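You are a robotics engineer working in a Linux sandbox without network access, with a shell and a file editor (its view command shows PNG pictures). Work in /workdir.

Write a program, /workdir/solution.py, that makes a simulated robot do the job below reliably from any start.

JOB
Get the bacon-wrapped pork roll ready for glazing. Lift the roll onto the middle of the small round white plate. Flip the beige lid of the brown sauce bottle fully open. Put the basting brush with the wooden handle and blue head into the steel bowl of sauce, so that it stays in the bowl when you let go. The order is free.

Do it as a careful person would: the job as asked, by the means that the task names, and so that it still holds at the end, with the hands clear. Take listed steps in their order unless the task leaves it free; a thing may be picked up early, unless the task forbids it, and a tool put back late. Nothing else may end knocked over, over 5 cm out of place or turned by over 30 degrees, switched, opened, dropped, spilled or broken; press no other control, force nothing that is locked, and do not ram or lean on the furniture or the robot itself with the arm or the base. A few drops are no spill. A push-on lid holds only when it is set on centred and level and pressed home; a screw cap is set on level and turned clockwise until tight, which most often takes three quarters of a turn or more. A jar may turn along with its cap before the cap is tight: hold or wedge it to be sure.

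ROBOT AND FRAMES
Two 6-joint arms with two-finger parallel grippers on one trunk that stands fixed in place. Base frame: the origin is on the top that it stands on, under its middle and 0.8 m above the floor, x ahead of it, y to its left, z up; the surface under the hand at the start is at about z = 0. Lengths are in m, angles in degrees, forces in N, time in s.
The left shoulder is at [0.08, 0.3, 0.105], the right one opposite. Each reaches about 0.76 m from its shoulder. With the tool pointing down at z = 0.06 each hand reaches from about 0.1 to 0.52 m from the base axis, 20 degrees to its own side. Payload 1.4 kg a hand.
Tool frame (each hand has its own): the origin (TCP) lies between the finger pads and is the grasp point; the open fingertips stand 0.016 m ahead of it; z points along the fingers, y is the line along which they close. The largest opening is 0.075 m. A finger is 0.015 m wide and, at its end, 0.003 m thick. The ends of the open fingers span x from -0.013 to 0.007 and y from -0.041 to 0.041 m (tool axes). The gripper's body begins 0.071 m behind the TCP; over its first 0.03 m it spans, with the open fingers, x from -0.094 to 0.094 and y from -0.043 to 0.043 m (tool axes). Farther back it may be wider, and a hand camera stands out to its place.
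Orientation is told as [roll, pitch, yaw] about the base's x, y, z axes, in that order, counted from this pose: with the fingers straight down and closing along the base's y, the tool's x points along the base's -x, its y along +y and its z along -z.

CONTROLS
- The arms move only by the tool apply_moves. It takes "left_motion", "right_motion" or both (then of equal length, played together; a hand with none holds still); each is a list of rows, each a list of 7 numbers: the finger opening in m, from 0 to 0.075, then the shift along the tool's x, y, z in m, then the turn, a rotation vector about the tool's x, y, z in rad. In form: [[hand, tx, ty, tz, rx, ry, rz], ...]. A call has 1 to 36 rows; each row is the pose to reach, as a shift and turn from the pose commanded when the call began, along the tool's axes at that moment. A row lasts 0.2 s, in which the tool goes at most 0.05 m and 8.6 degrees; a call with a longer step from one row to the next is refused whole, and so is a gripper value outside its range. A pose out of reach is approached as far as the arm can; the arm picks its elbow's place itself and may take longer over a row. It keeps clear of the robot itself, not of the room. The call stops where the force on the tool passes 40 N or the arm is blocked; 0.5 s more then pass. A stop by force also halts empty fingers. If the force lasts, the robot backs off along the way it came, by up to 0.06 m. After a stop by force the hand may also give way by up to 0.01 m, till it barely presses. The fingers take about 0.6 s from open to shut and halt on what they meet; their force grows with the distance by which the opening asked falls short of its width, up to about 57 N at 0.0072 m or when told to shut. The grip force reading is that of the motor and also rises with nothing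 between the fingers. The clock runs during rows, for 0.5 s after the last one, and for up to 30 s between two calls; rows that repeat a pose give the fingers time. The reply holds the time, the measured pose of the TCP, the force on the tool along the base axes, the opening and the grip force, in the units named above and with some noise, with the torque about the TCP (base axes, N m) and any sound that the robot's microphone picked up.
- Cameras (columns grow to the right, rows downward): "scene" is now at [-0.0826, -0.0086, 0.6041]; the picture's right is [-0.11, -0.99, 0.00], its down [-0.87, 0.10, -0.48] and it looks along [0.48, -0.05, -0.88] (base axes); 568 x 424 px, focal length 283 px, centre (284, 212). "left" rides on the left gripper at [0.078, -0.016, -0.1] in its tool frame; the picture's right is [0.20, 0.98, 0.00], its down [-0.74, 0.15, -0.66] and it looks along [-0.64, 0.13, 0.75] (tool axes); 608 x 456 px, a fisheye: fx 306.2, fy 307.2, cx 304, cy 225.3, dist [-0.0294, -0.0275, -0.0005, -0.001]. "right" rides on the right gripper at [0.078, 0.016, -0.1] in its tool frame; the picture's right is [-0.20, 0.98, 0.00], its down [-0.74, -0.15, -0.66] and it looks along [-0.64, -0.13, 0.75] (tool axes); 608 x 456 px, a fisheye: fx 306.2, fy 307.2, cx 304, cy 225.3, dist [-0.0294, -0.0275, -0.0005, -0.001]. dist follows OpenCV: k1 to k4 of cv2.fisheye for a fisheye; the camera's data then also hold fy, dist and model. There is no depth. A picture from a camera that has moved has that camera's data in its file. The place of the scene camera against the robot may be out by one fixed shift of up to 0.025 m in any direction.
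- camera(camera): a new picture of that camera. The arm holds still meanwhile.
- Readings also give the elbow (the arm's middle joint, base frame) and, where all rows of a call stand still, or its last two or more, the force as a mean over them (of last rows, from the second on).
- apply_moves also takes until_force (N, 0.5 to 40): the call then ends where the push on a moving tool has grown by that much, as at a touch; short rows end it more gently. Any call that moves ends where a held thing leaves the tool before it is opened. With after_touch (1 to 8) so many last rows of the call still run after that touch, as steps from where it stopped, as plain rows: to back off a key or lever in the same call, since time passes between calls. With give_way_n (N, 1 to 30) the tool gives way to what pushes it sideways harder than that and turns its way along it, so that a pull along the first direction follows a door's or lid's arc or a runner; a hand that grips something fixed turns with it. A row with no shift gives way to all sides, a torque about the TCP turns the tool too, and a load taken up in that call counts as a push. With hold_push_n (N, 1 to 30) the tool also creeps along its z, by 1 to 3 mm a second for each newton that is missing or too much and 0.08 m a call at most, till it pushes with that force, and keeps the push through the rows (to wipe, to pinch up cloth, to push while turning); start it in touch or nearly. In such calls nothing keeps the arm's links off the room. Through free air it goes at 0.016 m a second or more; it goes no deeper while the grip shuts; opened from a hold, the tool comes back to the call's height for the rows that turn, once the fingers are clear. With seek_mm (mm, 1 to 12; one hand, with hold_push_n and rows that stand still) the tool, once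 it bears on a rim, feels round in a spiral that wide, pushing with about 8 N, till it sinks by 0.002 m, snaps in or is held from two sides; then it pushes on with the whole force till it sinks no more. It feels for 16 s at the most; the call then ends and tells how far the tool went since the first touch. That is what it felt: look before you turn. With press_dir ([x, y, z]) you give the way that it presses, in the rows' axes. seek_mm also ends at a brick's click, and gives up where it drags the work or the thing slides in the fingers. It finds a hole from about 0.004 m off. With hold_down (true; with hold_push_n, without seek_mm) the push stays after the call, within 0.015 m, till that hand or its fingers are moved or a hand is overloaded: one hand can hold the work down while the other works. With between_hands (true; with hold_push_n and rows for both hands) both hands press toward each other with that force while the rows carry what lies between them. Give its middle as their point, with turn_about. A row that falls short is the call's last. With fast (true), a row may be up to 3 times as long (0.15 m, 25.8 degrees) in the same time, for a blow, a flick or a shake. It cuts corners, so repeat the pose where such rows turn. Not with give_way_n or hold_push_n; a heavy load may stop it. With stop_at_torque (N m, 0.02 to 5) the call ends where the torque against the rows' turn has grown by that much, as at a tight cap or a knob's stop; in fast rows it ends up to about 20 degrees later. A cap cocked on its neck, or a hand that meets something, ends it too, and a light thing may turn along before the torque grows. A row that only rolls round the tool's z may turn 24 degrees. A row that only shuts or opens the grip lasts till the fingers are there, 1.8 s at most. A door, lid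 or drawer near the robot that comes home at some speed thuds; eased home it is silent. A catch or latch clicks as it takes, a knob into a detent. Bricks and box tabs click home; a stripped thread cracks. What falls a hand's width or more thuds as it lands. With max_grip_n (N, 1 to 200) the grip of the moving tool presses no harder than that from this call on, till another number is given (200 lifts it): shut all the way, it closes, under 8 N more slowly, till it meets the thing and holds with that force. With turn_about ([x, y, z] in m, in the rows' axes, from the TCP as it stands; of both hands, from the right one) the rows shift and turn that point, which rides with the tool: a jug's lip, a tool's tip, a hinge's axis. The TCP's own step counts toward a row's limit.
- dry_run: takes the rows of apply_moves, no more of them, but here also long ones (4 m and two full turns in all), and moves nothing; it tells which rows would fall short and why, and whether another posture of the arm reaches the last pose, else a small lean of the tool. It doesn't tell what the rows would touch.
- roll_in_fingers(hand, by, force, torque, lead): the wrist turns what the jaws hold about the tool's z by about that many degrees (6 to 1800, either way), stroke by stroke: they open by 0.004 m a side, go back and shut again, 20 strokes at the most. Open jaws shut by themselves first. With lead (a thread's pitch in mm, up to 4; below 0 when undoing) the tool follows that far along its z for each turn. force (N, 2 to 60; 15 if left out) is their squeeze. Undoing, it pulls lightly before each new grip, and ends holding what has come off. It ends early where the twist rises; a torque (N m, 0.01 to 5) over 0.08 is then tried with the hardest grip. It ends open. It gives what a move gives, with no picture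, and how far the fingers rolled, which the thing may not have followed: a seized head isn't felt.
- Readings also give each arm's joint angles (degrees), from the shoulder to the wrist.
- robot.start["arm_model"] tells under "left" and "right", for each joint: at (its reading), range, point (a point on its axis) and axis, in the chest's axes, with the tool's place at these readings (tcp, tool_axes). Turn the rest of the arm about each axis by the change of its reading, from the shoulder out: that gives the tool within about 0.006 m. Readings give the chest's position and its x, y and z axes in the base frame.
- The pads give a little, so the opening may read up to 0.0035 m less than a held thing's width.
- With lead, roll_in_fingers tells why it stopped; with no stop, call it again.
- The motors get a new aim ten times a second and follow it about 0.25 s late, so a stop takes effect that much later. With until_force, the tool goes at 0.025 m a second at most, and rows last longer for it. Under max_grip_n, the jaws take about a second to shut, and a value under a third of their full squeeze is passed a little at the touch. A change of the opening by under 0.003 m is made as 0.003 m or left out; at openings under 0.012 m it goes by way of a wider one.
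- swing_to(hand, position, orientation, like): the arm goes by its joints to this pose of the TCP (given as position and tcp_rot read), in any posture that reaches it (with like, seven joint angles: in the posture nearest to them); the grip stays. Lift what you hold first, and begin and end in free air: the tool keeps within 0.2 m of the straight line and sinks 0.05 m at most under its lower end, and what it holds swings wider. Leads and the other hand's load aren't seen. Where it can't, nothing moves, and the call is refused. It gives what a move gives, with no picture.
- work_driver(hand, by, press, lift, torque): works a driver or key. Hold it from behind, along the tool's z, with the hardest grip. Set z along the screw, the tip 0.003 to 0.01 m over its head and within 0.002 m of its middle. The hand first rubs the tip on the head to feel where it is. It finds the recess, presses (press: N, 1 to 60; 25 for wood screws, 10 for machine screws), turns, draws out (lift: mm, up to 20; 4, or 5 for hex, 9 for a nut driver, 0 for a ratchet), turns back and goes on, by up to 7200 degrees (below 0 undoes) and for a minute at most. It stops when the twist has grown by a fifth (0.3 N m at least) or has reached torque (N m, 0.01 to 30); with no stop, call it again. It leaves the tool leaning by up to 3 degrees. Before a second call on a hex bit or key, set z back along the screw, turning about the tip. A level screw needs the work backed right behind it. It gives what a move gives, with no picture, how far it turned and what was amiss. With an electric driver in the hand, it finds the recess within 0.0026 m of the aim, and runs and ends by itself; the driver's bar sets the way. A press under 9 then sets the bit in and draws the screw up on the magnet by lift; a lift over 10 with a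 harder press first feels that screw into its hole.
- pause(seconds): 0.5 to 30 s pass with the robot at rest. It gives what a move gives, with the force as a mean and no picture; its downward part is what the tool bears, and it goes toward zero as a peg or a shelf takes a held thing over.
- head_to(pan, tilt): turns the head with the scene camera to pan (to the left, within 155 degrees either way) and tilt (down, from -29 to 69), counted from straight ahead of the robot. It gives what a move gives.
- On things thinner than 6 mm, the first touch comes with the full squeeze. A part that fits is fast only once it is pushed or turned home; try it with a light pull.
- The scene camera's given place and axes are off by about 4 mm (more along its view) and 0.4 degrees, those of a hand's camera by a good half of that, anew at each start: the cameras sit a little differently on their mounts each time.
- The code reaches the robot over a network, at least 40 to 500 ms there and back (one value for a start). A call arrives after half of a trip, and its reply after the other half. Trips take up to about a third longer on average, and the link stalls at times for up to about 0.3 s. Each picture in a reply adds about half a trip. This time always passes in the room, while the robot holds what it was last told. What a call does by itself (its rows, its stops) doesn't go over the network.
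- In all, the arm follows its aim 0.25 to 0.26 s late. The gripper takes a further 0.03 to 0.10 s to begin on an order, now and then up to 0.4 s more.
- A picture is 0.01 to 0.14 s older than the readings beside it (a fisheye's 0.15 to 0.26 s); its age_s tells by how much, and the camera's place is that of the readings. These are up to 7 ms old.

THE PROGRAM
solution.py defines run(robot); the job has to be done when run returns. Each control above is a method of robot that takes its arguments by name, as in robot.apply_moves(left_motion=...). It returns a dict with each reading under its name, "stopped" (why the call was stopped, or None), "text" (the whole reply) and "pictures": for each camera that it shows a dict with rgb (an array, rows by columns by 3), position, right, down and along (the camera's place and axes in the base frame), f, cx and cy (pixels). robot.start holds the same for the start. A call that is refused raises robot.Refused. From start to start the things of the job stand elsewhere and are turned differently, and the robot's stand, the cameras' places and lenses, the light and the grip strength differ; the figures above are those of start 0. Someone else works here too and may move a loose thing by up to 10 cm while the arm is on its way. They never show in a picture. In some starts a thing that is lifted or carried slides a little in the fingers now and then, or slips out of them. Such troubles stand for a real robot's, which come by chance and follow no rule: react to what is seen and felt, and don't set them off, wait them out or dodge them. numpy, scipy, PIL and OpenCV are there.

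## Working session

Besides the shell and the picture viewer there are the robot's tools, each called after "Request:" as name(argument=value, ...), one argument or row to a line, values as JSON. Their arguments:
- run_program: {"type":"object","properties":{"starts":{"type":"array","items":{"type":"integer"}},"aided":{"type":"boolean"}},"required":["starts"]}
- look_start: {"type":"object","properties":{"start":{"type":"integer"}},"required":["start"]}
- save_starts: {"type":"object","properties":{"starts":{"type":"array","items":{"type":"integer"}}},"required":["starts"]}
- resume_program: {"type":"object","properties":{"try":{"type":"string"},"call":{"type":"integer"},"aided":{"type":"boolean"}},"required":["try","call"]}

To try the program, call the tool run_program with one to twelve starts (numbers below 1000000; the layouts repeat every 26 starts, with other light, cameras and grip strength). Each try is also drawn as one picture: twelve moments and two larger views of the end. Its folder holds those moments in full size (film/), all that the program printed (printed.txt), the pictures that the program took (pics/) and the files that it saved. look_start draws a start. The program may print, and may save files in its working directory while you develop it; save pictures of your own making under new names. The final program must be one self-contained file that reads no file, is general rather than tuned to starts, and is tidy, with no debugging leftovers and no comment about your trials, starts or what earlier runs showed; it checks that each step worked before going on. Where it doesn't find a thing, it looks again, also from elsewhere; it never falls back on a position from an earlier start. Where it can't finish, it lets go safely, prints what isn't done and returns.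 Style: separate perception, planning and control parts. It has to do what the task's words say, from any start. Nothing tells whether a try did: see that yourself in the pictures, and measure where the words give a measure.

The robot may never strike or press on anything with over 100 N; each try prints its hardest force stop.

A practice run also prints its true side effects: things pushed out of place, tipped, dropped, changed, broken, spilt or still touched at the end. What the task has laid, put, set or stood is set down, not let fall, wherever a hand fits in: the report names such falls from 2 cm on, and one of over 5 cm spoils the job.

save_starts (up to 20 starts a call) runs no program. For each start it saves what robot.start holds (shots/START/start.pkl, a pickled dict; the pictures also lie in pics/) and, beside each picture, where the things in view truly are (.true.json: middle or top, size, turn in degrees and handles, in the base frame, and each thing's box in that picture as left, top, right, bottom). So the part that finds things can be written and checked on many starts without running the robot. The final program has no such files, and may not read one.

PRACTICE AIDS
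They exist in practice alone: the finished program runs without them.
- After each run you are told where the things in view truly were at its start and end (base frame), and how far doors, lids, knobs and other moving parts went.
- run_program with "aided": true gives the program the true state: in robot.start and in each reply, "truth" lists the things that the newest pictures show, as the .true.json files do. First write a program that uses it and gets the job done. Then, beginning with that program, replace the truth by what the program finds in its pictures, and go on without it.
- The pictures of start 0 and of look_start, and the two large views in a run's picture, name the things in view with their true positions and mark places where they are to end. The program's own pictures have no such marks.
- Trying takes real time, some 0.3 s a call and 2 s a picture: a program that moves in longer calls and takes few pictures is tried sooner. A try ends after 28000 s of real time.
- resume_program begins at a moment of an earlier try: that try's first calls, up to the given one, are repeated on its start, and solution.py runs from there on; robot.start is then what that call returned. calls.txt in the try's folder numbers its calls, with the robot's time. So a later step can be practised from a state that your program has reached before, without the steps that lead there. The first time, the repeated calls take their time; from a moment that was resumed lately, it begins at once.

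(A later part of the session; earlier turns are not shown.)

Request:
run_program(
  starts=[85,86,87,88,89,90,91,92,93,94,95,96],
)

```text
start 85: the program ran to its end; ended at 242 s after 124 calls; force stops 0; side effects: none; picture: runs/035_start85/film.png
truly, at the start (base frame, m): bacon-wrapped pork roll middle [0.438, 0.184, 0.043]; side plate top [0.38, -0.12, 0.006], turned -90.0 degrees; sauce flip lid middle [0.239, 0.0, 0.191], turned to -0.0 degrees (shut 0.0, open 150.0); pastry brush middle [0.251, -0.271, 0.022], turned -92.0 degrees; steel sauce bowl middle [0.44, -0.285, 0.026], turned -90.0 degrees; slab of sliced bacon middle [0.354, 0.374, 0.026]; black sifter cap middle [0.542, 0.348, 0.145], turned -90.0 degrees; barbecue rub shaker middle [0.542, 0.348, 0.086], turned -90.0 degrees; bacon wrapper middle [0.346, 0.398, 0.018], its own corners [[0.187, 0.44, 0.023], [0.229, 0.268, 0.0], [0.525, 0.365, 0.02], [0.382, 0.496, 0.07]], 99% lying open; clear zip bag middle [0.466, 0.187, 0.02], its own corners [[0.355, 0.335, 0.02], [0.329, 0.063, 0.02], [0.578, 0.039, 0.02], [0.604, 0.311, 0.02]], 100% lying open; ham slice middle [0.487, -0.437, 0.003], its own corners [[0.437, -0.387, 0.003], [0.437, -0.487, 0.003], [0.537, -0.487, 0.003], [0.537, -0.387, 0.003]], 100% lying open; side plate middle [0.38, -0.12, 0.01], turned -90.0 degrees; pounded pork cutlet middle [0.376, -0.486, 0.007]; white prep tray middle [0.485, -0.49, 0.008], turned -90.0 degrees; tongs middle [0.268, -0.486, 0.015], turned -90.0 degrees; bamboo cutting board middle [0.59, 0.187, 0.01], turned -92.0 degrees
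truly, at the end (base frame, m): bacon-wrapped pork roll middle [0.378, -0.122, 0.029]; side plate top [0.38, -0.12, 0.006], turned -90.0 degrees; sauce flip lid middle [0.281, 0.0, 0.195], turned to 150.0 degrees (shut 0.0, open 150.0); pastry brush middle [0.441, -0.231, 0.057], turned -89.0 degrees; steel sauce bowl middle [0.44, -0.285, 0.026], turned -90.0 degrees; slab of sliced bacon middle [0.354, 0.374, 0.026]; bacon wrapper middle [0.346, 0.398, 0.018], its own corners [[0.187, 0.44, 0.023], [0.229, 0.268, 0.0], [0.525, 0.365, 0.02], [0.382, 0.496, 0.07]], 99% lying open; shaker flap middle [0.539, 0.342, 0.167], turned to 62.0 degrees (shut 0.0, open 130.0); tongs middle [0.268, -0.486, 0.015], turned -90.0 degrees; black sifter cap middle [0.542, 0.348, 0.145], turned -90.0 degrees; pounded pork cutlet middle [0.376, -0.486, 0.007]; barbecue rub shaker middle [0.542, 0.348, 0.086], turned -90.0 degrees; clear zip bag middle [0.466, 0.187, 0.02], its own corners [[0.355, 0.335, 0.02], [0.328, 0.063, 0.02], [0.577, 0.038, 0.02], [0.603, 0.311, 0.02]], 100% lying open; side plate middle [0.38, -0.12, 0.01], turned -90.0 degrees; ham slice middle [0.487, -0.437, 0.003], its own corners [[0.437, -0.387, 0.003], [0.437, -0.487, 0.003], [0.537, -0.487, 0.003], [0.537, -0.387, 0.003]], 100% lying open; barbecue sauce bottle middle [0.239, 0.0, 0.093], turned -90.0 degrees
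truly, parts that move: sauce flip lid turns from 0 (shut) to 150 (open) degrees: -0 at the start, -0 to 150 on the way, 150 at the end; shaker flap turns from 0 (shut) to 130 (open) degrees: 62 at the start, 62 to 62 on the way, 62 at the end
All three steps are done.

start 86: the program ran to its end; ended at 278 s after 126 calls; force stops 0; side effects: none; picture: runs/035_start86/film.png
truly, at the start (base frame, m): bacon-wrapped pork roll middle [0.438, 0.234, 0.043]; side plate top [0.38, -0.07, 0.006], turned -90.0 degrees; sauce flip lid middle [0.239, 0.05, 0.191], turned to -0.0 degrees (shut 0.0, open 150.0); pastry brush middle [0.251, -0.221, 0.022], turned -92.0 degrees; steel sauce bowl middle [0.44, -0.235, 0.026], turned -90.0 degrees; clear zip bag middle [0.466, 0.237, 0.02], its own corners [[0.355, 0.385, 0.02], [0.329, 0.113, 0.02], [0.578, 0.089, 0.02], [0.604, 0.361, 0.02]], 100% lying open; slab of sliced bacon middle [0.354, 0.424, 0.026]; shaker flap middle [0.539, 0.392, 0.167], turned to 62.0 degrees (shut 0.0, open 130.0); black sifter cap middle [0.542, 0.398, 0.145], turned -90.0 degrees; barbecue rub shaker middle [0.542, 0.398, 0.086], turned -90.0 degrees; ham slice middle [0.487, -0.387, 0.003], its own corners [[0.437, -0.337, 0.003], [0.437, -0.437, 0.003], [0.537, -0.437, 0.003], [0.537, -0.337, 0.003]], 100% lying open; bacon wrapper middle [0.346, 0.448, 0.018], its own corners [[0.187, 0.49, 0.023], [0.229, 0.318, 0.0], [0.525, 0.415, 0.02], [0.382, 0.546, 0.07]], 99% lying open; pounded pork cutlet middle [0.376, -0.436, 0.007]; white prep tray middle [0.485, -0.44, 0.008], turned -90.0 degrees; tongs middle [0.268, -0.436, 0.015], turned -90.0 degrees; bamboo cutting board middle [0.59, 0.237, 0.01], turned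 -92.0 degrees
truly, at the end (base frame, m): bacon-wrapped pork roll middle [0.38, -0.071, 0.029]; side plate top [0.38, -0.07, 0.006], turned -90.0 degrees; sauce flip lid middle [0.281, 0.049, 0.195], turned to 150.0 degrees (shut 0.0, open 150.0); pastry brush middle [0.44, -0.181, 0.057], turned -89.0 degrees; steel sauce bowl middle [0.44, -0.235, 0.026], turned -90.0 degrees; slab of sliced bacon middle [0.354, 0.424, 0.026]; tongs middle [0.268, -0.436, 0.015], turned -90.0 degrees; bacon wrapper middle [0.346, 0.448, 0.018], its own corners [[0.187, 0.49, 0.023], [0.229, 0.318, 0.0], [0.525, 0.415, 0.02], [0.382, 0.546, 0.07]], 99% lying open; shaker flap middle [0.539, 0.392, 0.167], turned to 62.0 degrees (shut 0.0, open 130.0); black sifter cap middle [0.542, 0.398, 0.145], turned -90.0 degrees; pounded pork cutlet middle [0.376, -0.436, 0.007]; clear zip bag middle [0.466, 0.237, 0.02], its own corners [[0.355, 0.386, 0.02], [0.327, 0.113, 0.02], [0.576, 0.088, 0.02], [0.604, 0.36, 0.02]], 100% lying open; barbecue sauce bottle middle [0.239, 0.05, 0.093], turned -91.0 degrees; barbecue rub shaker middle [0.542, 0.398, 0.086], turned -90.0 degrees; ham slice middle [0.487, -0.387, 0.003], its own corners [[0.437, -0.337, 0.003], [0.437, -0.437, 0.003], [0.537, -0.437, 0.003], [0.537, -0.337, 0.003]], 100% lying open; white prep tray middle [0.485, -0.44, 0.008], turned -90.0 degrees
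truly, parts that move: sauce flip lid turns from 0 (shut) to 150 (open) degrees: -0 at the start, -0 to 150 on the way, 150 at the end; shaker flap turns from 0 (shut) to 130 (open) degrees: 62 at the start, 62 to 62 on the way, 62 at the end
All three steps are done.

start 87: the program ran to its end; ended at 223 s after 125 calls; force stops 0; side effects: none; picture: runs/035_start87/film.png
truly, at the start (base frame, m): bacon-wrapped pork roll middle [0.438, 0.284, 0.043]; side plate top [0.38, -0.02, 0.006], turned -90.0 degrees; sauce flip lid middle [0.239, 0.1, 0.191], turned to -0.0 degrees (shut 0.0, open 150.0); pastry brush middle [0.251, -0.171, 0.022], turned -92.0 degrees; steel sauce bowl middle [0.44, -0.185, 0.026], turned -90.0 degrees; clear zip bag middle [0.466, 0.287, 0.02], its own corners [[0.355, 0.435, 0.02], [0.329, 0.163, 0.02], [0.578, 0.139, 0.02], [0.604, 0.411, 0.02]], 100% lying open; pounded pork cutlet middle [0.376, -0.386, 0.007]; ham slice middle [0.487, -0.337, 0.003], its own corners [[0.437, -0.287, 0.003], [0.437, -0.387, 0.003], [0.537, -0.387, 0.003], [0.537, -0.287, 0.003]], 100% lying open; white prep tray middle [0.485, -0.39, 0.008], turned -90.0 degrees; tongs middle [0.268, -0.386, 0.015], turned -90.0 degrees; shaker flap middle [0.539, 0.442, 0.167], turned to 62.0 degrees (shut 0.0, open 130.0); slab of sliced bacon middle [0.354, 0.474, 0.026]; black sifter cap middle [0.542, 0.448, 0.145], turned -90.0 degrees; barbecue rub shaker middle [0.542, 0.448, 0.086], turned -90.0 degrees; Swiss cheese slice middle [0.487, -0.445, 0.003], its own corners [[0.442, -0.4, 0.003], [0.442, -0.49, 0.003], [0.532, -0.49, 0.003], [0.532, -0.4, 0.003]], 100% lying open; bamboo cutting board middle [0.59, 0.287, 0.01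], turned -92.0 degrees
truly, at the end (base frame, m): bacon-wrapped pork roll middle [0.379, -0.022, 0.029]; side plate top [0.38, -0.02, 0.006], turned -90.0 degrees; sauce flip lid middle [0.282, 0.1, 0.195], turned to 150.0 degrees (shut 0.0, open 150.0); pastry brush middle [0.44, -0.13, 0.057], turned -90.0 degrees; steel sauce bowl middle [0.44, -0.185, 0.026], turned -90.0 degrees; tongs middle [0.268, -0.386, 0.015], turned -90.0 degrees; barbecue sauce bottle middle [0.24, 0.1, 0.093], turned -90.0 degrees; pounded pork cutlet middle [0.376, -0.386, 0.007]; slab of sliced bacon middle [0.354, 0.474, 0.026]; bacon wrapper middle [0.346, 0.498, 0.018], its own corners [[0.187, 0.54, 0.023], [0.229, 0.368, 0.0], [0.525, 0.465, 0.02], [0.382, 0.596, 0.07]], 99% lying open; shaker flap middle [0.539, 0.442, 0.167], turned to 62.0 degrees (shut 0.0, open 130.0); clear zip bag middle [0.464, 0.286, 0.02], its own corners [[0.354, 0.435, 0.02], [0.326, 0.162, 0.02], [0.575, 0.137, 0.02], [0.602, 0.41, 0.02]], 100% lying open; black sifter cap middle [0.542, 0.448, 0.145], turned -90.0 degrees; ham slice middle [0.487, -0.337, 0.003], its own corners [[0.437, -0.287, 0.003], [0.437, -0.387, 0.003], [0.537, -0.387, 0.003], [0.537, -0.287, 0.003]], 100% lying open; white prep tray middle [0.485, -0.39, 0.008], turned -90.0 degrees; barbecue rub shaker middle [0.542, 0.448, 0.086], turned -90.0 degrees
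truly, parts that move: sauce flip lid turns from 0 (shut) to 150 (open) degrees: -0 at the start, -0 to 150 on the way, 150 at the end; shaker flap turns from 0 (shut) to 130 (open) degrees: 62 at the start, 62 to 62 on the way, 62 at the end
All three steps are done.

start 88: the program ran to its end; ended at 524 s after 245 calls; force stops 0; side effects: none; picture: runs/035_start88/film.png
truly, at the start (base frame, m): bacon-wrapped pork roll middle [0.438, 0.184, 0.043]; side plate top [0.38, -0.12, 0.006], turned -90.0 degrees; sauce flip lid middle [0.239, 0.0, 0.191], turned to -0.0 degrees (shut 0.0, open 150.0); pastry brush middle [0.251, -0.271, 0.022], turned -92.0 degrees; steel sauce bowl middle [0.44, -0.285, 0.026], turned -90.0 degrees; slab of sliced bacon middle [0.354, 0.374, 0.026]; black sifter cap middle [0.542, 0.348, 0.145], turned -90.0 degrees; barbecue rub shaker middle [0.542, 0.348, 0.086], turned -90.0 degrees; bacon wrapper middle [0.346, 0.398, 0.018], its own corners [[0.187, 0.44, 0.023], [0.229, 0.268, 0.0], [0.525, 0.365, 0.02], [0.382, 0.496, 0.07]], 99% lying open; clear zip bag middle [0.466, 0.187, 0.02], its own corners [[0.355, 0.335, 0.02], [0.329, 0.063, 0.02], [0.578, 0.039, 0.02], [0.604, 0.311, 0.02]], 100% lying open; ham slice middle [0.487, -0.437, 0.003], its own corners [[0.437, -0.387, 0.003], [0.437, -0.487, 0.003], [0.537, -0.487, 0.003], [0.537, -0.387, 0.003]], 100% lying open; side plate middle [0.38, -0.12, 0.01], turned -90.0 degrees; pounded pork cutlet middle [0.376, -0.486, 0.007]; white prep tray middle [0.485, -0.49, 0.008], turned -90.0 degrees; tongs middle [0.268, -0.486, 0.015], turned -90.0 degrees; bamboo cutting board middle [0.59, 0.187, 0.01], turned -92.0 degrees
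truly, at the end (base frame, m): bacon-wrapped pork roll middle [0.38, -0.123, 0.029]; side plate top [0.38, -0.12, 0.006], turned -90.0 degrees; sauce flip lid middle [0.282, -0.001, 0.195], turned to 150.0 degrees (shut 0.0, open 150.0); pastry brush middle [0.44, -0.23, 0.057], turned -90.0 degrees; steel sauce bowl middle [0.44, -0.285, 0.026], turned -90.0 degrees; slab of sliced bacon middle [0.354, 0.374, 0.026]; bacon wrapper middle [0.346, 0.398, 0.018], its own corners [[0.187, 0.44, 0.023], [0.229, 0.268, 0.0], [0.525, 0.365, 0.02], [0.382, 0.496, 0.07]], 99% lying open; shaker flap middle [0.539, 0.342, 0.167], turned to 62.0 degrees (shut 0.0, open 130.0); tongs middle [0.268, -0.486, 0.015], turned -90.0 degrees; black sifter cap middle [0.542, 0.348, 0.145], turned -90.0 degrees; pounded pork cutlet middle [0.376, -0.486, 0.007]; barbecue rub shaker middle [0.542, 0.348, 0.086], turned -90.0 degrees; side plate middle [0.38, -0.12, 0.01], turned -90.0 degrees; clear zip bag middle [0.466, 0.187, 0.02], its own corners [[0.355, 0.336, 0.02], [0.328, 0.063, 0.02], [0.577, 0.038, 0.02], [0.604, 0.311, 0.02]], 100% lying open; ham slice middle [0.487, -0.437, 0.003], its own corners [[0.437, -0.387, 0.003], [0.437, -0.487, 0.003], [0.537, -0.487, 0.003], [0.537, -0.387, 0.003]], 100% lying open; barbecue sauce bottle middle [0.24, -0.001, 0.093], turned -90.0 degrees
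truly, parts that move: sauce flip lid turns from 0 (shut) to 150 (open) degrees: -0 at the start, -0 to 150 on the way, 150 at the end; shaker flap turns from 0 (shut) to 130 (open) degrees: 62 at the start, 62 to 62 on the way, 62 at the end
Lid open: the right hand does not see the bottle.
Lid open: the right hand does not see the bottle.
Lid open: the bottle is no longer where it was.
Lid open: the right hand does not see the bottle.
Lid open: the right hand does not see the bottle.
Lid open: the right hand does not see the bottle.
All three steps are done.

start 89: the program ran to its end; ended at 225 s after 124 calls; force stops 0; side effects: none; picture: runs/035_start89/film.png
truly, at the start (base frame, m): bacon-wrapped pork roll middle [0.438, 0.234, 0.043]; side plate top [0.38, -0.07, 0.006], turned -90.0 degrees; sauce flip lid middle [0.239, 0.05, 0.191], turned to -0.0 degrees (shut 0.0, open 150.0); pastry brush middle [0.251, -0.221, 0.022], turned -92.0 degrees; steel sauce bowl middle [0.44, -0.235, 0.026], turned -90.0 degrees; clear zip bag middle [0.466, 0.237, 0.02], its own corners [[0.355, 0.385, 0.02], [0.329, 0.113, 0.02], [0.578, 0.089, 0.02], [0.604, 0.361, 0.02]], 100% lying open; slab of sliced bacon middle [0.354, 0.424, 0.026]; shaker flap middle [0.539, 0.392, 0.167], turned to 62.0 degrees (shut 0.0, open 130.0); black sifter cap middle [0.542, 0.398, 0.145], turned -90.0 degrees; ham slice middle [0.487, -0.387, 0.003], its own corners [[0.437, -0.337, 0.003], [0.437, -0.437, 0.003], [0.537, -0.437, 0.003], [0.537, -0.337, 0.003]], 100% lying open; barbecue rub shaker middle [0.542, 0.398, 0.086], turned -90.0 degrees; pounded pork cutlet middle [0.376, -0.436, 0.007]; bacon wrapper middle [0.346, 0.448, 0.018], its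 own corners [[0.187, 0.49, 0.023], [0.229, 0.318, 0.0], [0.525, 0.415, 0.02], [0.382, 0.546, 0.07]], 99% lying open; white prep tray middle [0.485, -0.44, 0.008], turned -90.0 degrees; tongs middle [0.268, -0.436, 0.015], turned -90.0 degrees; bamboo cutting board middle [0.59, 0.237, 0.01], turned -92.0 degrees
truly, at the end (base frame, m): bacon-wrapped pork roll middle [0.378, -0.071, 0.029]; side plate top [0.38, -0.07, 0.006], turned -90.0 degrees; sauce flip lid middle [0.281, 0.05, 0.195], turned to 150.0 degrees (shut 0.0, open 150.0); pastry brush middle [0.44, -0.18, 0.057], turned -88.0 degrees; steel sauce bowl middle [0.44, -0.235, 0.026], turned -90.0 degrees; slab of sliced bacon middle [0.354, 0.424, 0.026]; tongs middle [0.268, -0.436, 0.015], turned -90.0 degrees; bacon wrapper middle [0.346, 0.448, 0.018], its own corners [[0.187, 0.49, 0.023], [0.229, 0.318, 0.0], [0.525, 0.415, 0.02], [0.382, 0.546, 0.07]], 99% lying open; shaker flap middle [0.539, 0.392, 0.167], turned to 62.0 degrees (shut 0.0, open 130.0); pounded pork cutlet middle [0.376, -0.436, 0.007]; black sifter cap middle [0.542, 0.398, 0.145], turned -90.0 degrees; barbecue sauce bottle middle [0.24, 0.05, 0.093], turned -91.0 degrees; clear zip bag middle [0.466, 0.237, 0.02], its own corners [[0.355, 0.386, 0.02], [0.328, 0.113, 0.02], [0.576, 0.088, 0.02], [0.604, 0.36, 0.02]], 100% lying open; barbecue rub shaker middle [0.542, 0.398, 0.086], turned -90.0 degrees; ham slice middle [0.487, -0.387, 0.003], its own corners [[0.437, -0.337, 0.003], [0.437, -0.437, 0.003], [0.537, -0.437, 0.003], [0.537, -0.337, 0.003]], 100% lying open; white prep tray middle [0.485, -0.44, 0.008], turned -90.0 degrees
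truly, parts that move: sauce flip lid turns from 0 (shut) to 150 (open) degrees: -0 at the start, -0 to 150 on the way, 150 at the end; shaker flap turns from 0 (shut) to 130 (open) degrees: 62 at the start, 62 to 62 on the way, 62 at the end
All three steps are done.

start 90: the program ran to its end; ended at 231 s after 125 calls; force stops 0; side effects: none; picture: runs/035_start90/film.png
truly, at the start (base frame, m): bacon-wrapped pork roll middle [0.438, 0.284, 0.043]; side plate top [0.38, -0.02, 0.006], turned -90.0 degrees; sauce flip lid middle [0.239, 0.1, 0.191], turned to -0.0 degrees (shut 0.0, open 150.0); pastry brush middle [0.251, -0.171, 0.022], turned -92.0 degrees; steel sauce bowl middle [0.44, -0.185, 0.026], turned -90.0 degrees; clear zip bag middle [0.466, 0.287, 0.02], its own corners [[0.355, 0.435, 0.02], [0.329, 0.163, 0.02], [0.578, 0.139, 0.02], [0.604, 0.411, 0.02]], 100% lying open; pounded pork cutlet middle [0.376, -0.386, 0.007]; ham slice middle [0.487, -0.337, 0.003], its own corners [[0.437, -0.287, 0.003], [0.437, -0.387, 0.003], [0.537, -0.387, 0.003], [0.537, -0.287, 0.003]], 100% lying open; white prep tray middle [0.485, -0.39, 0.008], turned -90.0 degrees; tongs middle [0.268, -0.386, 0.015], turned -90.0 degrees; shaker flap middle [0.539, 0.442, 0.167], turned to 62.0 degrees (shut 0.0, open 130.0); black sifter cap middle [0.542, 0.448, 0.145], turned -90.0 degrees; slab of sliced bacon middle [0.354, 0.474, 0.026]; Swiss cheese slice middle [0.487, -0.445, 0.003], its own corners [[0.442, -0.4, 0.003], [0.442, -0.49, 0.003], [0.532, -0.49, 0.003], [0.532, -0.4, 0.003]], 100% lying open; barbecue rub shaker middle [0.542, 0.448, 0.086], turned -90.0 degrees; bamboo cutting board middle [0.59, 0.287, 0.01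], turned -92.0 degrees
truly, at the end (base frame, m): bacon-wrapped pork roll middle [0.38, -0.022, 0.029]; side plate top [0.38, -0.02, 0.006], turned -90.0 degrees; sauce flip lid middle [0.281, 0.1, 0.195], turned to 150.0 degrees (shut 0.0, open 150.0); pastry brush middle [0.447, -0.131, 0.057], turned -99.0 degrees; steel sauce bowl middle [0.44, -0.185, 0.026], turned -90.0 degrees; tongs middle [0.268, -0.386, 0.015], turned -90.0 degrees; barbecue sauce bottle middle [0.239, 0.1, 0.093], turned -90.0 degrees; pounded pork cutlet middle [0.376, -0.386, 0.007]; slab of sliced bacon middle [0.354, 0.474, 0.026]; bacon wrapper middle [0.346, 0.498, 0.018], its own corners [[0.187, 0.54, 0.023], [0.229, 0.368, 0.0], [0.525, 0.465, 0.02], [0.382, 0.596, 0.07]], 99% lying open; clear zip bag middle [0.465, 0.286, 0.02], its own corners [[0.356, 0.436, 0.02], [0.326, 0.164, 0.02], [0.574, 0.137, 0.02], [0.604, 0.409, 0.02]], 100% lying open; shaker flap middle [0.539, 0.442, 0.167], turned to 62.0 degrees (shut 0.0, open 130.0); black sifter cap middle [0.542, 0.448, 0.145], turned -90.0 degrees; ham slice middle [0.487, -0.337, 0.003], its own corners [[0.437, -0.287, 0.003], [0.437, -0.387, 0.003], [0.537, -0.387, 0.003], [0.537, -0.287, 0.003]], 100% lying open; white prep tray middle [0.485, -0.39, 0.008], turned -90.0 degrees; barbecue rub shaker middle [0.542, 0.448, 0.086], turned -90.0 degrees
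truly, parts that move: sauce flip lid turns from 0 (shut) to 150 (open) degrees: -0 at the start, -0 to 150 on the way, 150 at the end; shaker flap turns from 0 (shut) to 130 (open) degrees: 62 at the start, 62 to 62 on the way, 62 at the end
All three steps are done.

start 91: the program ran to its end; ended at 221 s after 124 calls; force stops 0; side effects: none; picture: runs/035_start91/film.png
truly, at the start (base frame, m): bacon-wrapped pork roll middle [0.438, 0.184, 0.043]; side plate top [0.38, -0.12, 0.006], turned -90.0 degrees; sauce flip lid middle [0.239, 0.0, 0.191], turned to -0.0 degrees (shut 0.0, open 150.0); pastry brush middle [0.251, -0.271, 0.022], turned -92.0 degrees; steel sauce bowl middle [0.44, -0.285, 0.026], turned -90.0 degrees; slab of sliced bacon middle [0.354, 0.374, 0.026]; bacon wrapper middle [0.346, 0.398, 0.018], its own corners [[0.187, 0.44, 0.023], [0.229, 0.268, 0.0], [0.525, 0.365, 0.02], [0.382, 0.496, 0.07]], 99% lying open; barbecue rub shaker middle [0.542, 0.348, 0.086], turned -90.0 degrees; clear zip bag middle [0.466, 0.187, 0.02], its own corners [[0.355, 0.335, 0.02], [0.329, 0.063, 0.02], [0.578, 0.039, 0.02], [0.604, 0.311, 0.02]], 100% lying open; ham slice middle [0.487, -0.437, 0.003], its own corners [[0.437, -0.387, 0.003], [0.437, -0.487, 0.003], [0.537, -0.487, 0.003], [0.537, -0.387, 0.003]], 100% lying open; side plate middle [0.38, -0.12, 0.01], turned -90.0 degrees; pounded pork cutlet middle [0.376, -0.486, 0.007]; bamboo cutting board middle [0.59, 0.187, 0.01], turned -92.0 degrees; white prep tray middle [0.485, -0.49, 0.008], turned -90.0 degrees; tongs middle [0.268, -0.486, 0.015], turned -90.0 degrees; bacon rasher middle [0.57, -0.49, 0.003], its own corners [[0.551, -0.383, 0.003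], [0.552, -0.593, 0.003], [0.581, -0.597, 0.003], [0.584, -0.387, 0.003]], 100% lying open
truly, at the end (base frame, m): bacon-wrapped pork roll middle [0.378, -0.122, 0.029]; side plate top [0.38, -0.12, 0.006], turned -90.0 degrees; sauce flip lid middle [0.281, 0.001, 0.195], turned to 150.0 degrees (shut 0.0, open 150.0); pastry brush middle [0.451, -0.232, 0.058], turned -102.0 degrees; steel sauce bowl middle [0.44, -0.285, 0.026], turned -90.0 degrees; slab of sliced bacon middle [0.354, 0.374, 0.026]; bacon wrapper middle [0.346, 0.398, 0.018], its own corners [[0.187, 0.44, 0.023], [0.229, 0.268, 0.0], [0.525, 0.365, 0.02], [0.382, 0.496, 0.07]], 99% lying open; shaker flap middle [0.539, 0.342, 0.167], turned to 62.0 degrees (shut 0.0, open 130.0); tongs middle [0.268, -0.486, 0.015], turned -90.0 degrees; black sifter cap middle [0.542, 0.348, 0.145], turned -90.0 degrees; pounded pork cutlet middle [0.376, -0.486, 0.007]; barbecue rub shaker middle [0.542, 0.348, 0.086], turned -90.0 degrees; clear zip bag middle [0.466, 0.187, 0.02], its own corners [[0.354, 0.335, 0.02], [0.328, 0.062, 0.02], [0.577, 0.039, 0.02], [0.603, 0.312, 0.02]], 100% lying open; side plate middle [0.38, -0.12, 0.01], turned -90.0 degrees; barbecue sauce bottle middle [0.24, 0.0, 0.093], turned -89.0 degrees; ham slice middle [0.487, -0.437, 0.003], its own corners [[0.437, -0.387, 0.003], [0.437, -0.487, 0.003], [0.537, -0.487, 0.003], [0.537, -0.387, 0.003]], 100% lying open
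truly, parts that move: sauce flip lid turns from 0 (shut) to 150 (open) degrees: -0 at the start, -0 to 150 on the way, 150 at the end; shaker flap turns from 0 (shut) to 130 (open) degrees: 62 at the start, 62 to 62 on the way, 62 at the end
All three steps are done.

start 92: the program ran to its end; ended at 229 s after 128 calls; force stops 0; side effects: none; picture: runs/035_start92/film.png
truly, at the start (base frame, m): bacon-wrapped pork roll middle [0.438, 0.234, 0.043]; side plate top [0.38, -0.07, 0.006], turned -90.0 degrees; sauce flip lid middle [0.239, 0.05, 0.191], turned to -0.0 degrees (shut 0.0, open 150.0); pastry brush middle [0.251, -0.221, 0.022], turned -92.0 degrees; steel sauce bowl middle [0.44, -0.235, 0.026], turned -90.0 degrees; clear zip bag middle [0.466, 0.237, 0.02], its own corners [[0.355, 0.385, 0.02], [0.329, 0.113, 0.02], [0.578, 0.089, 0.02], [0.604, 0.361, 0.02]], 100% lying open; slab of sliced bacon middle [0.354, 0.424, 0.026]; shaker flap middle [0.539, 0.392, 0.167], turned to 62.0 degrees (shut 0.0, open 130.0); barbecue rub shaker middle [0.542, 0.398, 0.086], turned -90.0 degrees; black sifter cap middle [0.542, 0.398, 0.145], turned -90.0 degrees; ham slice middle [0.487, -0.387, 0.003], its own corners [[0.437, -0.337, 0.003], [0.437, -0.437, 0.003], [0.537, -0.437, 0.003], [0.537, -0.337, 0.003]], 100% lying open; bacon wrapper middle [0.346, 0.448, 0.018], its own corners [[0.187, 0.49, 0.023], [0.229, 0.318, 0.0], [0.525, 0.415, 0.02], [0.382, 0.546, 0.07]], 99% lying open; pounded pork cutlet middle [0.376, -0.436, 0.007]; white prep tray middle [0.485, -0.44, 0.008], turned -90.0 degrees; tongs middle [0.268, -0.436, 0.015], turned -90.0 degrees; bamboo cutting board middle [0.59, 0.237, 0.01], turned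 -92.0 degrees
truly, at the end (base frame, m): bacon-wrapped pork roll middle [0.38, -0.073, 0.029]; side plate top [0.38, -0.07, 0.006], turned -90.0 degrees; sauce flip lid middle [0.281, 0.05, 0.195], turned to 150.0 degrees (shut 0.0, open 150.0); pastry brush middle [0.442, -0.181, 0.057], turned -91.0 degrees; steel sauce bowl middle [0.44, -0.235, 0.026], turned -90.0 degrees; tongs middle [0.268, -0.436, 0.015], turned -90.0 degrees; slab of sliced bacon middle [0.354, 0.424, 0.026]; bacon wrapper middle [0.346, 0.448, 0.018], its own corners [[0.187, 0.49, 0.023], [0.229, 0.318, 0.0], [0.525, 0.415, 0.02], [0.382, 0.546, 0.07]], 99% lying open; shaker flap middle [0.539, 0.392, 0.167], turned to 62.0 degrees (shut 0.0, open 130.0); black sifter cap middle [0.542, 0.398, 0.145], turned -90.0 degrees; pounded pork cutlet middle [0.376, -0.436, 0.007]; clear zip bag middle [0.466, 0.237, 0.02], its own corners [[0.355, 0.385, 0.02], [0.329, 0.112, 0.02], [0.578, 0.088, 0.02], [0.604, 0.361, 0.02]], 100% lying open; barbecue sauce bottle middle [0.24, 0.05, 0.093], turned -90.0 degrees; barbecue rub shaker middle [0.542, 0.398, 0.086], turned -90.0 degrees; ham slice middle [0.487, -0.387, 0.003], its own corners [[0.437, -0.337, 0.003], [0.437, -0.437, 0.003], [0.537, -0.437, 0.003], [0.537, -0.337, 0.003]], 100% lying open; white prep tray middle [0.485, -0.44, 0.008], turned -90.0 degrees
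truly, parts that move: sauce flip lid turns from 0 (shut) to 150 (open) degrees: -0 at the start, -0 to 150 on the way, 150 at the end; shaker flap turns from 0 (shut) to 130 (open) degrees: 62 at the start, 62 to 62 on the way, 62 at the end
All three steps are done.

start 93: the program ran to its end; ended at 228 s after 131 calls; force stops 0; side effects: none; picture: runs/035_start93/film.png
truly, at the start (base frame, m): bacon-wrapped pork roll middle [0.438, 0.284, 0.043]; side plate top [0.38, -0.02, 0.006], turned -90.0 degrees; sauce flip lid middle [0.239, 0.1, 0.191], turned to -0.0 degrees (shut 0.0, open 150.0); pastry brush middle [0.251, -0.171, 0.022], turned -92.0 degrees; steel sauce bowl middle [0.44, -0.185, 0.026], turned -90.0 degrees; clear zip bag middle [0.466, 0.287, 0.02], its own corners [[0.355, 0.435, 0.02], [0.329, 0.163, 0.02], [0.578, 0.139, 0.02], [0.604, 0.411, 0.02]], 100% lying open; pounded pork cutlet middle [0.376, -0.386, 0.007]; ham slice middle [0.487, -0.337, 0.003], its own corners [[0.437, -0.287, 0.003], [0.437, -0.387, 0.003], [0.537, -0.387, 0.003], [0.537, -0.287, 0.003]], 100% lying open; white prep tray middle [0.485, -0.39, 0.008], turned -90.0 degrees; tongs middle [0.268, -0.386, 0.015], turned -90.0 degrees; slab of sliced bacon middle [0.354, 0.474, 0.026]; shaker flap middle [0.539, 0.442, 0.167], turned to 62.0 degrees (shut 0.0, open 130.0); barbecue rub shaker middle [0.542, 0.448, 0.086], turned -90.0 degrees; black sifter cap middle [0.542, 0.448, 0.145], turned -90.0 degrees; Swiss cheese slice middle [0.487, -0.445, 0.003], its own corners [[0.442, -0.4, 0.003], [0.442, -0.49, 0.003], [0.532, -0.49, 0.003], [0.532, -0.4, 0.003]], 100% lying open; bamboo cutting board middle [0.59, 0.287, 0.01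], turned -92.0 degrees
truly, at the end (base frame, m): bacon-wrapped pork roll middle [0.381, -0.017, 0.029]; side plate top [0.38, -0.02, 0.006], turned -90.0 degrees; sauce flip lid middle [0.282, 0.1, 0.195], turned to 150.0 degrees (shut 0.0, open 150.0); pastry brush middle [0.442, -0.133, 0.056], turned -93.0 degrees; steel sauce bowl middle [0.44, -0.185, 0.026], turned -90.0 degrees; tongs middle [0.268, -0.386, 0.015], turned -90.0 degrees; barbecue sauce bottle middle [0.24, 0.1, 0.093], turned -90.0 degrees; pounded pork cutlet middle [0.376, -0.386, 0.007]; slab of sliced bacon middle [0.354, 0.474, 0.026]; clear zip bag middle [0.467, 0.287, 0.02], its own corners [[0.355, 0.435, 0.02], [0.329, 0.163, 0.02], [0.578, 0.139, 0.02], [0.604, 0.412, 0.02]], 100% lying open; bacon wrapper middle [0.346, 0.498, 0.018], its own corners [[0.187, 0.54, 0.023], [0.229, 0.368, 0.0], [0.525, 0.465, 0.02], [0.382, 0.596, 0.07]], 99% lying open; black sifter cap middle [0.542, 0.448, 0.145], turned -90.0 degrees; barbecue rub shaker middle [0.542, 0.448, 0.086], turned -90.0 degrees; ham slice middle [0.487, -0.337, 0.003], its own corners [[0.437, -0.287, 0.003], [0.437, -0.387, 0.003], [0.537, -0.387, 0.003], [0.537, -0.287, 0.003]], 100% lying open; white prep tray middle [0.485, -0.39, 0.008], turned -90.0 degrees; Swiss cheese slice middle [0.487, -0.445, 0.003], its own corners [[0.442, -0.4, 0.003], [0.442, -0.49, 0.003], [0.532, -0.49, 0.003], [0.532, -0.4, 0.003]], 100% lying open
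truly, parts that move: sauce flip lid turns from 0 (shut) to 150 (open) degrees: -0 at the start, -0 to 150 on the way, 150 at the end; shaker flap turns from 0 (shut) to 130 (open) degrees: 62 at the start, 62 to 62 on the way, 62 at the end
All three steps are done.

start 94: the program ran to its end; ended at 219 s after 126 calls; force stops 0; side effects: none; picture: runs/035_start94/film.png
truly, at the start (base frame, m): bacon-wrapped pork roll middle [0.438, 0.184, 0.043]; side plate top [0.38, -0.12, 0.006], turned -90.0 degrees; sauce flip lid middle [0.239, 0.0, 0.191], turned to -0.0 degrees (shut 0.0, open 150.0); pastry brush middle [0.251, -0.271, 0.022], turned -92.0 degrees; steel sauce bowl middle [0.44, -0.285, 0.026], turned -90.0 degrees; slab of sliced bacon middle [0.354, 0.374, 0.026]; black sifter cap middle [0.542, 0.348, 0.145], turned -90.0 degrees; barbecue rub shaker middle [0.542, 0.348, 0.086], turned -90.0 degrees; bacon wrapper middle [0.346, 0.398, 0.018], its own corners [[0.187, 0.44, 0.023], [0.229, 0.268, 0.0], [0.525, 0.365, 0.02], [0.382, 0.496, 0.07]], 99% lying open; clear zip bag middle [0.466, 0.187, 0.02], its own corners [[0.355, 0.335, 0.02], [0.329, 0.063, 0.02], [0.578, 0.039, 0.02], [0.604, 0.311, 0.02]], 100% lying open; ham slice middle [0.487, -0.437, 0.003], its own corners [[0.437, -0.387, 0.003], [0.437, -0.487, 0.003], [0.537, -0.487, 0.003], [0.537, -0.387, 0.003]], 100% lying open; side plate middle [0.38, -0.12, 0.01], turned -90.0 degrees; pounded pork cutlet middle [0.376, -0.486, 0.007]; white prep tray middle [0.485, -0.49, 0.008], turned -90.0 degrees; tongs middle [0.268, -0.486, 0.015], turned -90.0 degrees; bamboo cutting board middle [0.59, 0.187, 0.01], turned -92.0 degrees
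truly, at the end (base frame, m): bacon-wrapped pork roll middle [0.379, -0.122, 0.029]; side plate top [0.38, -0.12, 0.006], turned -90.0 degrees; sauce flip lid middle [0.281, 0.001, 0.195], turned to 150.0 degrees (shut 0.0, open 150.0); pastry brush middle [0.45, -0.231, 0.058], turned -100.0 degrees; steel sauce bowl middle [0.44, -0.285, 0.026], turned -90.0 degrees; slab of sliced bacon middle [0.354, 0.374, 0.026]; bacon wrapper middle [0.346, 0.398, 0.018], its own corners [[0.187, 0.44, 0.023], [0.229, 0.268, 0.0], [0.525, 0.365, 0.02], [0.382, 0.496, 0.07]], 99% lying open; shaker flap middle [0.539, 0.342, 0.167], turned to 62.0 degrees (shut 0.0, open 130.0); tongs middle [0.268, -0.486, 0.015], turned -90.0 degrees; black sifter cap middle [0.542, 0.348, 0.145], turned -90.0 degrees; pounded pork cutlet middle [0.376, -0.486, 0.007]; barbecue rub shaker middle [0.542, 0.348, 0.086], turned -90.0 degrees; clear zip bag middle [0.467, 0.187, 0.02], its own corners [[0.354, 0.335, 0.02], [0.33, 0.062, 0.02], [0.579, 0.04, 0.02], [0.603, 0.313, 0.02]], 100% lying open; side plate middle [0.38, -0.12, 0.01], turned -90.0 degrees; barbecue sauce bottle middle [0.239, 0.0, 0.093], turned -89.0 degrees; ham slice middle [0.487, -0.437, 0.003], its own corners [[0.437, -0.387, 0.003], [0.437, -0.487, 0.003], [0.537, -0.487, 0.003], [0.537, -0.387, 0.003]], 100% lying open
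truly, parts that move: sauce flip lid turns from 0 (shut) to 150 (open) degrees: -0 at the start, -0 to 150 on the way, 150 at the end; shaker flap turns from 0 (shut) to 130 (open) degrees: 62 at the start, 62 to 62 on the way, 62 at the end
All three steps are done.

start 95: the program ran to its end; ended at 258 s after 125 calls; force stops 0; side effects: none; picture: runs/035_start95/film.png
truly, at the start (base frame, m): bacon-wrapped pork roll middle [0.438, 0.234, 0.043]; side plate top [0.38, -0.07, 0.006], turned -90.0 degrees; sauce flip lid middle [0.239, 0.05, 0.191], turned to -0.0 degrees (shut 0.0, open 150.0); pastry brush middle [0.251, -0.221, 0.022], turned -92.0 degrees; steel sauce bowl middle [0.44, -0.235, 0.026], turned -90.0 degrees; clear zip bag middle [0.466, 0.237, 0.02], its own corners [[0.355, 0.385, 0.02], [0.329, 0.113, 0.02], [0.578, 0.089, 0.02], [0.604, 0.361, 0.02]], 100% lying open; slab of sliced bacon middle [0.354, 0.424, 0.026]; shaker flap middle [0.539, 0.392, 0.167], turned to 62.0 degrees (shut 0.0, open 130.0); black sifter cap middle [0.542, 0.398, 0.145], turned -90.0 degrees; ham slice middle [0.487, -0.387, 0.003], its own corners [[0.437, -0.337, 0.003], [0.437, -0.437, 0.003], [0.537, -0.437, 0.003], [0.537, -0.337, 0.003]], 100% lying open; barbecue rub shaker middle [0.542, 0.398, 0.086], turned -90.0 degrees; pounded pork cutlet middle [0.376, -0.436, 0.007]; bacon wrapper middle [0.346, 0.448, 0.018], its own corners [[0.187, 0.49, 0.023], [0.229, 0.318, 0.0], [0.525, 0.415, 0.02], [0.382, 0.546, 0.07]], 99% lying open; white prep tray middle [0.485, -0.44, 0.008], turned -90.0 degrees; tongs middle [0.268, -0.436, 0.015], turned -90.0 degrees; bamboo cutting board middle [0.59, 0.237, 0.01], turned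 -92.0 degrees
truly, at the end (base frame, m): bacon-wrapped pork roll middle [0.382, -0.071, 0.029]; side plate top [0.38, -0.07, 0.006], turned -90.0 degrees; sauce flip lid middle [0.281, 0.049, 0.195], turned to 150.0 degrees (shut 0.0, open 150.0); pastry brush middle [0.441, -0.179, 0.058], turned -90.0 degrees; steel sauce bowl middle [0.44, -0.235, 0.026], turned -90.0 degrees; tongs middle [0.268, -0.436, 0.015], turned -90.0 degrees; slab of sliced bacon middle [0.354, 0.424, 0.026]; bacon wrapper middle [0.346, 0.448, 0.018], its own corners [[0.187, 0.49, 0.023], [0.229, 0.318, 0.0], [0.525, 0.415, 0.02], [0.382, 0.546, 0.07]], 99% lying open; shaker flap middle [0.539, 0.392, 0.167], turned to 62.0 degrees (shut 0.0, open 130.0); black sifter cap middle [0.542, 0.398, 0.145], turned -90.0 degrees; pounded pork cutlet middle [0.376, -0.436, 0.007]; barbecue sauce bottle middle [0.24, 0.05, 0.093], turned -91.0 degrees; clear zip bag middle [0.466, 0.237, 0.02], its own corners [[0.355, 0.385, 0.02], [0.328, 0.113, 0.02], [0.577, 0.088, 0.02], [0.604, 0.361, 0.02]], 100% lying open; barbecue rub shaker middle [0.542, 0.398, 0.086], turned -90.0 degrees; ham slice middle [0.487, -0.387, 0.003], its own corners [[0.437, -0.337, 0.003], [0.437, -0.437, 0.003], [0.537, -0.437, 0.003], [0.537, -0.337, 0.003]], 100% lying open; white prep tray middle [0.485, -0.44, 0.008], turned -90.0 degrees
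truly, parts that move: sauce flip lid turns from 0 (shut) to 150 (open) degrees: -0 at the start, -0 to 150 on the way, 150 at the end; shaker flap turns from 0 (shut) to 130 (open) degrees: 62 at the start, 62 to 62 on the way, 62 at the end
All three steps are done.

start 96: the program ran to its end; ended at 226 s after 132 calls; force stops 0; side effects: none; picture: runs/035_start96/film.png
truly, at the start (base frame, m): bacon-wrapped pork roll middle [0.438, 0.284, 0.043]; side plate top [0.38, -0.02, 0.006], turned -90.0 degrees; sauce flip lid middle [0.239, 0.1, 0.191], turned to -0.0 degrees (shut 0.0, open 150.0); pastry brush middle [0.251, -0.171, 0.022], turned -92.0 degrees; steel sauce bowl middle [0.44, -0.185, 0.026], turned -90.0 degrees; clear zip bag middle [0.466, 0.287, 0.02], its own corners [[0.355, 0.435, 0.02], [0.329, 0.163, 0.02], [0.578, 0.139, 0.02], [0.604, 0.411, 0.02]], 100% lying open; pounded pork cutlet middle [0.376, -0.386, 0.007]; ham slice middle [0.487, -0.337, 0.003], its own corners [[0.437, -0.287, 0.003], [0.437, -0.387, 0.003], [0.537, -0.387, 0.003], [0.537, -0.287, 0.003]], 100% lying open; white prep tray middle [0.485, -0.39, 0.008], turned -90.0 degrees; tongs middle [0.268, -0.386, 0.015], turned -90.0 degrees; slab of sliced bacon middle [0.354, 0.474, 0.026]; shaker flap middle [0.539, 0.442, 0.167], turned to 62.0 degrees (shut 0.0, open 130.0); black sifter cap middle [0.542, 0.448, 0.145], turned -90.0 degrees; barbecue rub shaker middle [0.542, 0.448, 0.086], turned -90.0 degrees; Swiss cheese slice middle [0.487, -0.445, 0.003], its own corners [[0.442, -0.4, 0.003], [0.442, -0.49, 0.003], [0.532, -0.49, 0.003], [0.532, -0.4, 0.003]], 100% lying open; bamboo cutting board middle [0.59, 0.287, 0.01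], turned -92.0 degrees
truly, at the end (base frame, m): bacon-wrapped pork roll middle [0.379, -0.024, 0.029]; side plate top [0.38, -0.02, 0.006], turned -90.0 degrees; sauce flip lid middle [0.283, 0.1, 0.195], turned to 150.0 degrees (shut 0.0, open 150.0); pastry brush middle [0.439, -0.131, 0.057], turned -91.0 degrees; steel sauce bowl middle [0.44, -0.185, 0.026], turned -90.0 degrees; tongs middle [0.268, -0.386, 0.015], turned -90.0 degrees; barbecue sauce bottle middle [0.241, 0.099, 0.093], turned -90.0 degrees; pounded pork cutlet middle [0.376, -0.386, 0.007]; slab of sliced bacon middle [0.354, 0.474, 0.026]; shaker flap middle [0.539, 0.442, 0.167], turned to 62.0 degrees (shut 0.0, open 130.0); bacon wrapper middle [0.346, 0.498, 0.018], its own corners [[0.187, 0.54, 0.023], [0.229, 0.368, 0.0], [0.525, 0.465, 0.02], [0.382, 0.596, 0.07]], 99% lying open; clear zip bag middle [0.466, 0.287, 0.02], its own corners [[0.355, 0.435, 0.02], [0.329, 0.163, 0.02], [0.578, 0.139, 0.02], [0.604, 0.411, 0.02]], 100% lying open; black sifter cap middle [0.542, 0.448, 0.145], turned -90.0 degrees; barbecue rub shaker middle [0.542, 0.448, 0.086], turned -90.0 degrees; ham slice middle [0.487, -0.337, 0.003], its own corners [[0.437, -0.287, 0.003], [0.437, -0.387, 0.003], [0.537, -0.387, 0.003], [0.537, -0.287, 0.003]], 100% lying open; white prep tray middle [0.485, -0.39, 0.008], turned -90.0 degrees
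truly, parts that move: sauce flip lid turns from 0 (shut) to 150 (open) degrees: -0 at the start, -0 to 150 on the way, 150 at the end; shaker flap turns from 0 (shut) to 130 (open) degrees: 62 at the start, 62 to 62 on the way, 62 at the end
All three steps are done.
```

```bash
cd /workdir && grep -n "bottle\|TROUBLE\|find_\|solve" runs/035_start88/log.txt | cut -c1-150 | awk 'NR<=75'; cat dev/t27.py
```

```text
1:   solve 0.52 54 [-0.2  0.6 -1.   0.7 -2.7 -2.4 -1.5 -0.8  0.3] [-0.6  0.6  0.   1.4  0.9  4.4  0.8  0.9  2.3]
10:   detect bottle v7 left [ 0.2378 -0.0028  0.1892] 0.88
11:   detect bottle v14 right [ 0.2403 -0.0001  0.1866] 0.35
12:   solve 0.52 133 [-0.4  0.8 -1.   0.7 -2.7 -2.4 -1.6 -0.8  0.3] [-0.3  0.7 -0.1  1.5  1.   4.4  0.8  0.8  2.3]
21:   detect bottle v7 left [ 0.2394 -0.0022  0.1886] 0.87
22:   detect bottle v14 right [0.2385 0.0002 0.1866] 0.34
27:   detect bottle v15 scene [0.2554 0.0189 0.191 ] 0.81
101:   detect bottle v37 left [ 0.2405 -0.0034  0.1892] 0.76
102:   observe bottle True [ 0.2405 -0.0034  0.1892]
105:   detect bottle v38 right [0.2395 0.0046 0.1847] 0.19
106:   observe bottle False [ 0.2405 -0.0034  0.1892]
108:   detect bottle v39 right [0.239  0.0044 0.188 ] 0.12
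109:   observe bottle False [ 0.2405 -0.0034  0.1892]
111:   detect bottle v40 right [0.2396 0.0015 0.1877] 0.02
112:   observe bottle False [ 0.2405 -0.0034  0.1892]
114:   detect bottle v41 right [0.2397 0.0054 0.1842] 0.48
115:   observe bottle False [ 0.2405 -0.0034  0.1892]
116:TROUBLE the right hand does not see the bottle
121:   detect bottle v44 left [ 0.2407 -0.0038  0.1889] 0.79
122:   observe bottle True [ 0.2407 -0.0038  0.1889]
125:   detect bottle v45 right [0.2391 0.0048 0.1847] 0.25
126:   observe bottle False [ 0.2407 -0.0038  0.1889]
128:   detect bottle v46 right [0.2398 0.0044 0.1867] 0.18
129:   observe bottle False [ 0.2407 -0.0038  0.1889]
131:   detect bottle v47 right [0.4107 0.0057 0.1855] 0.03
132:   observe bottle False [ 0.2407 -0.0038  0.1889]
134:   detect bottle v48 right [0.239  0.0052 0.1849] 0.13
135:   observe bottle False [ 0.2407 -0.0038  0.1889]
136:TROUBLE the right hand does not see the bottle
141:   detect bottle v51 left [ 0.2405 -0.0027  0.1898] 0.76
142:   observe bottle True [ 0.2405 -0.0027  0.1898]
145:   detect bottle v52 right [0.2391 0.0044 0.1854] 0.1
146:   observe bottle False [ 0.2405 -0.0027  0.1898]
148:   detect bottle v53 right [0.2401 0.0051 0.186 ] 0.75
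149:   observe bottle True [0.2401 0.0051 0.186 ]
151:   find_tab True 177.0
153:   detect bottle v54 left [ 0.2401 -0.003   0.1897] 0.82
154:   observe bottle True [ 0.2401 -0.003   0.1897]
155:#124 l t253 cpu0.2 go<hold_bottle n9 aim [0.23  0.049 0.141] err [-0.8  0.8 -0.9] F [1.9, -1.1, -0.4] w 0.0745 
156:#125 r t257 cpu0.0 shut<hold_bottle n1 aim [ 0.27 -0.32  0.26] err [ 0.   0.  -0.5] F [-0.8, 0.6, 0.8] w 0.0 
157:#126 r t262 cpu0.1 go<hold_bottle n19 aim [ 0.183 -0.066  0.242] err [-0.8 -1.6  0. ] F [-1.5, -0.5, 0.9] w 0.0 
158:   detect bottle v55 right [0.2394 0.0243 0.1987] 0.42
159:   observe bottle False [ 0.2401 -0.003   0.1897]
160:TROUBLE the bottle is no longer where it was
166:   detect bottle v58 left [ 0.2406 -0.0032  0.1894] 0.76
167:   observe bottle True [ 0.2406 -0.0032  0.1894]
170:   detect bottle v59 right [0.2392 0.0046 0.1851] 0.21
171:   observe bottle False [ 0.2406 -0.0032  0.1894]
173:   detect bottle v60 right [0.2383 0.0038 0.1866] 0.44
174:   observe bottle False [ 0.2406 -0.0032  0.1894]
176:   detect bottle v61 right [0.2394 0.0043 0.1872] 0.27
177:   observe bottle False [ 0.2406 -0.0032  0.1894]
179:   detect bottle v62 right [0.2387 0.005  0.1845] 0.24
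180:   observe bottle False [ 0.2406 -0.0032  0.1894]
181:TROUBLE the right hand does not see the bottle
186:   detect bottle v65 left [ 0.24   -0.004   0.1887] 0.79
187:   observe bottle True [ 0.24   -0.004   0.1887]
190:   detect bottle v66 right [0.2393 0.0054 0.1845] 0.11
191:   observe bottle False [ 0.24   -0.004   0.1887]
193:   detect bottle v67 right [0.2388 0.0036 0.1868] 0.28
194:   observe bottle False [ 0.24   -0.004   0.1887]
196:   detect bottle v68 right [0.2386 0.0043 0.1871] 0.3
197:   observe bottle False [ 0.24   -0.004   0.1887]
199:   detect bottle v69 right [0.2388 0.0045 0.1849] 0.44
200:   observe bottle False [ 0.24   -0.004   0.1887]
201:TROUBLE the right hand does not see the bottle
205:   solve 0.34 58 [ 0.2  0.7 -0.6  0.4 -2.7 -1.9 -0.9 -0.6 -0.3] [-0.2  0.5 -0.1  1.9  1.3  5.   0.8  0.9  2.7]
214:   detect bottle v77 left [ 0.2373 -0.0053  0.1879] 0.89
215:   detect bottle v84 right [0.2383 0.0027 0.1857] 0.35
216:   solve 0.34 128 [-0.1  0.8 -0.5  0.3 -2.6 -1.9 -0.9 -0.6 -0.3] [-0.2  0.6 -0.2  2.   1.3  5.   0.8  0.8  2.7]
225:   detect bottle v77 left [ 0.2388 -0.0044  0.1875] 0.89
226:   detect bottle v84 right [0.2386 0.0025 0.1858] 0.43
231:   detect bottle v85 scene [ 0.2395 -0.0034  0.1818] 0.86
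239:   detect bottle v89 left [ 0.2379 -0.0043  0.1888] 0.76
240:   observe bottle True [ 0.2379 -0.0043  0.1888]
exec(open('/workdir/dev/base.py').read())
b=Brush(); run=sys.argv[1]
grid([full(lv(run,int(k)),b,[0.144,-0.267,.005,-72,0],.6) for k in sys.argv[2:]],3)
```

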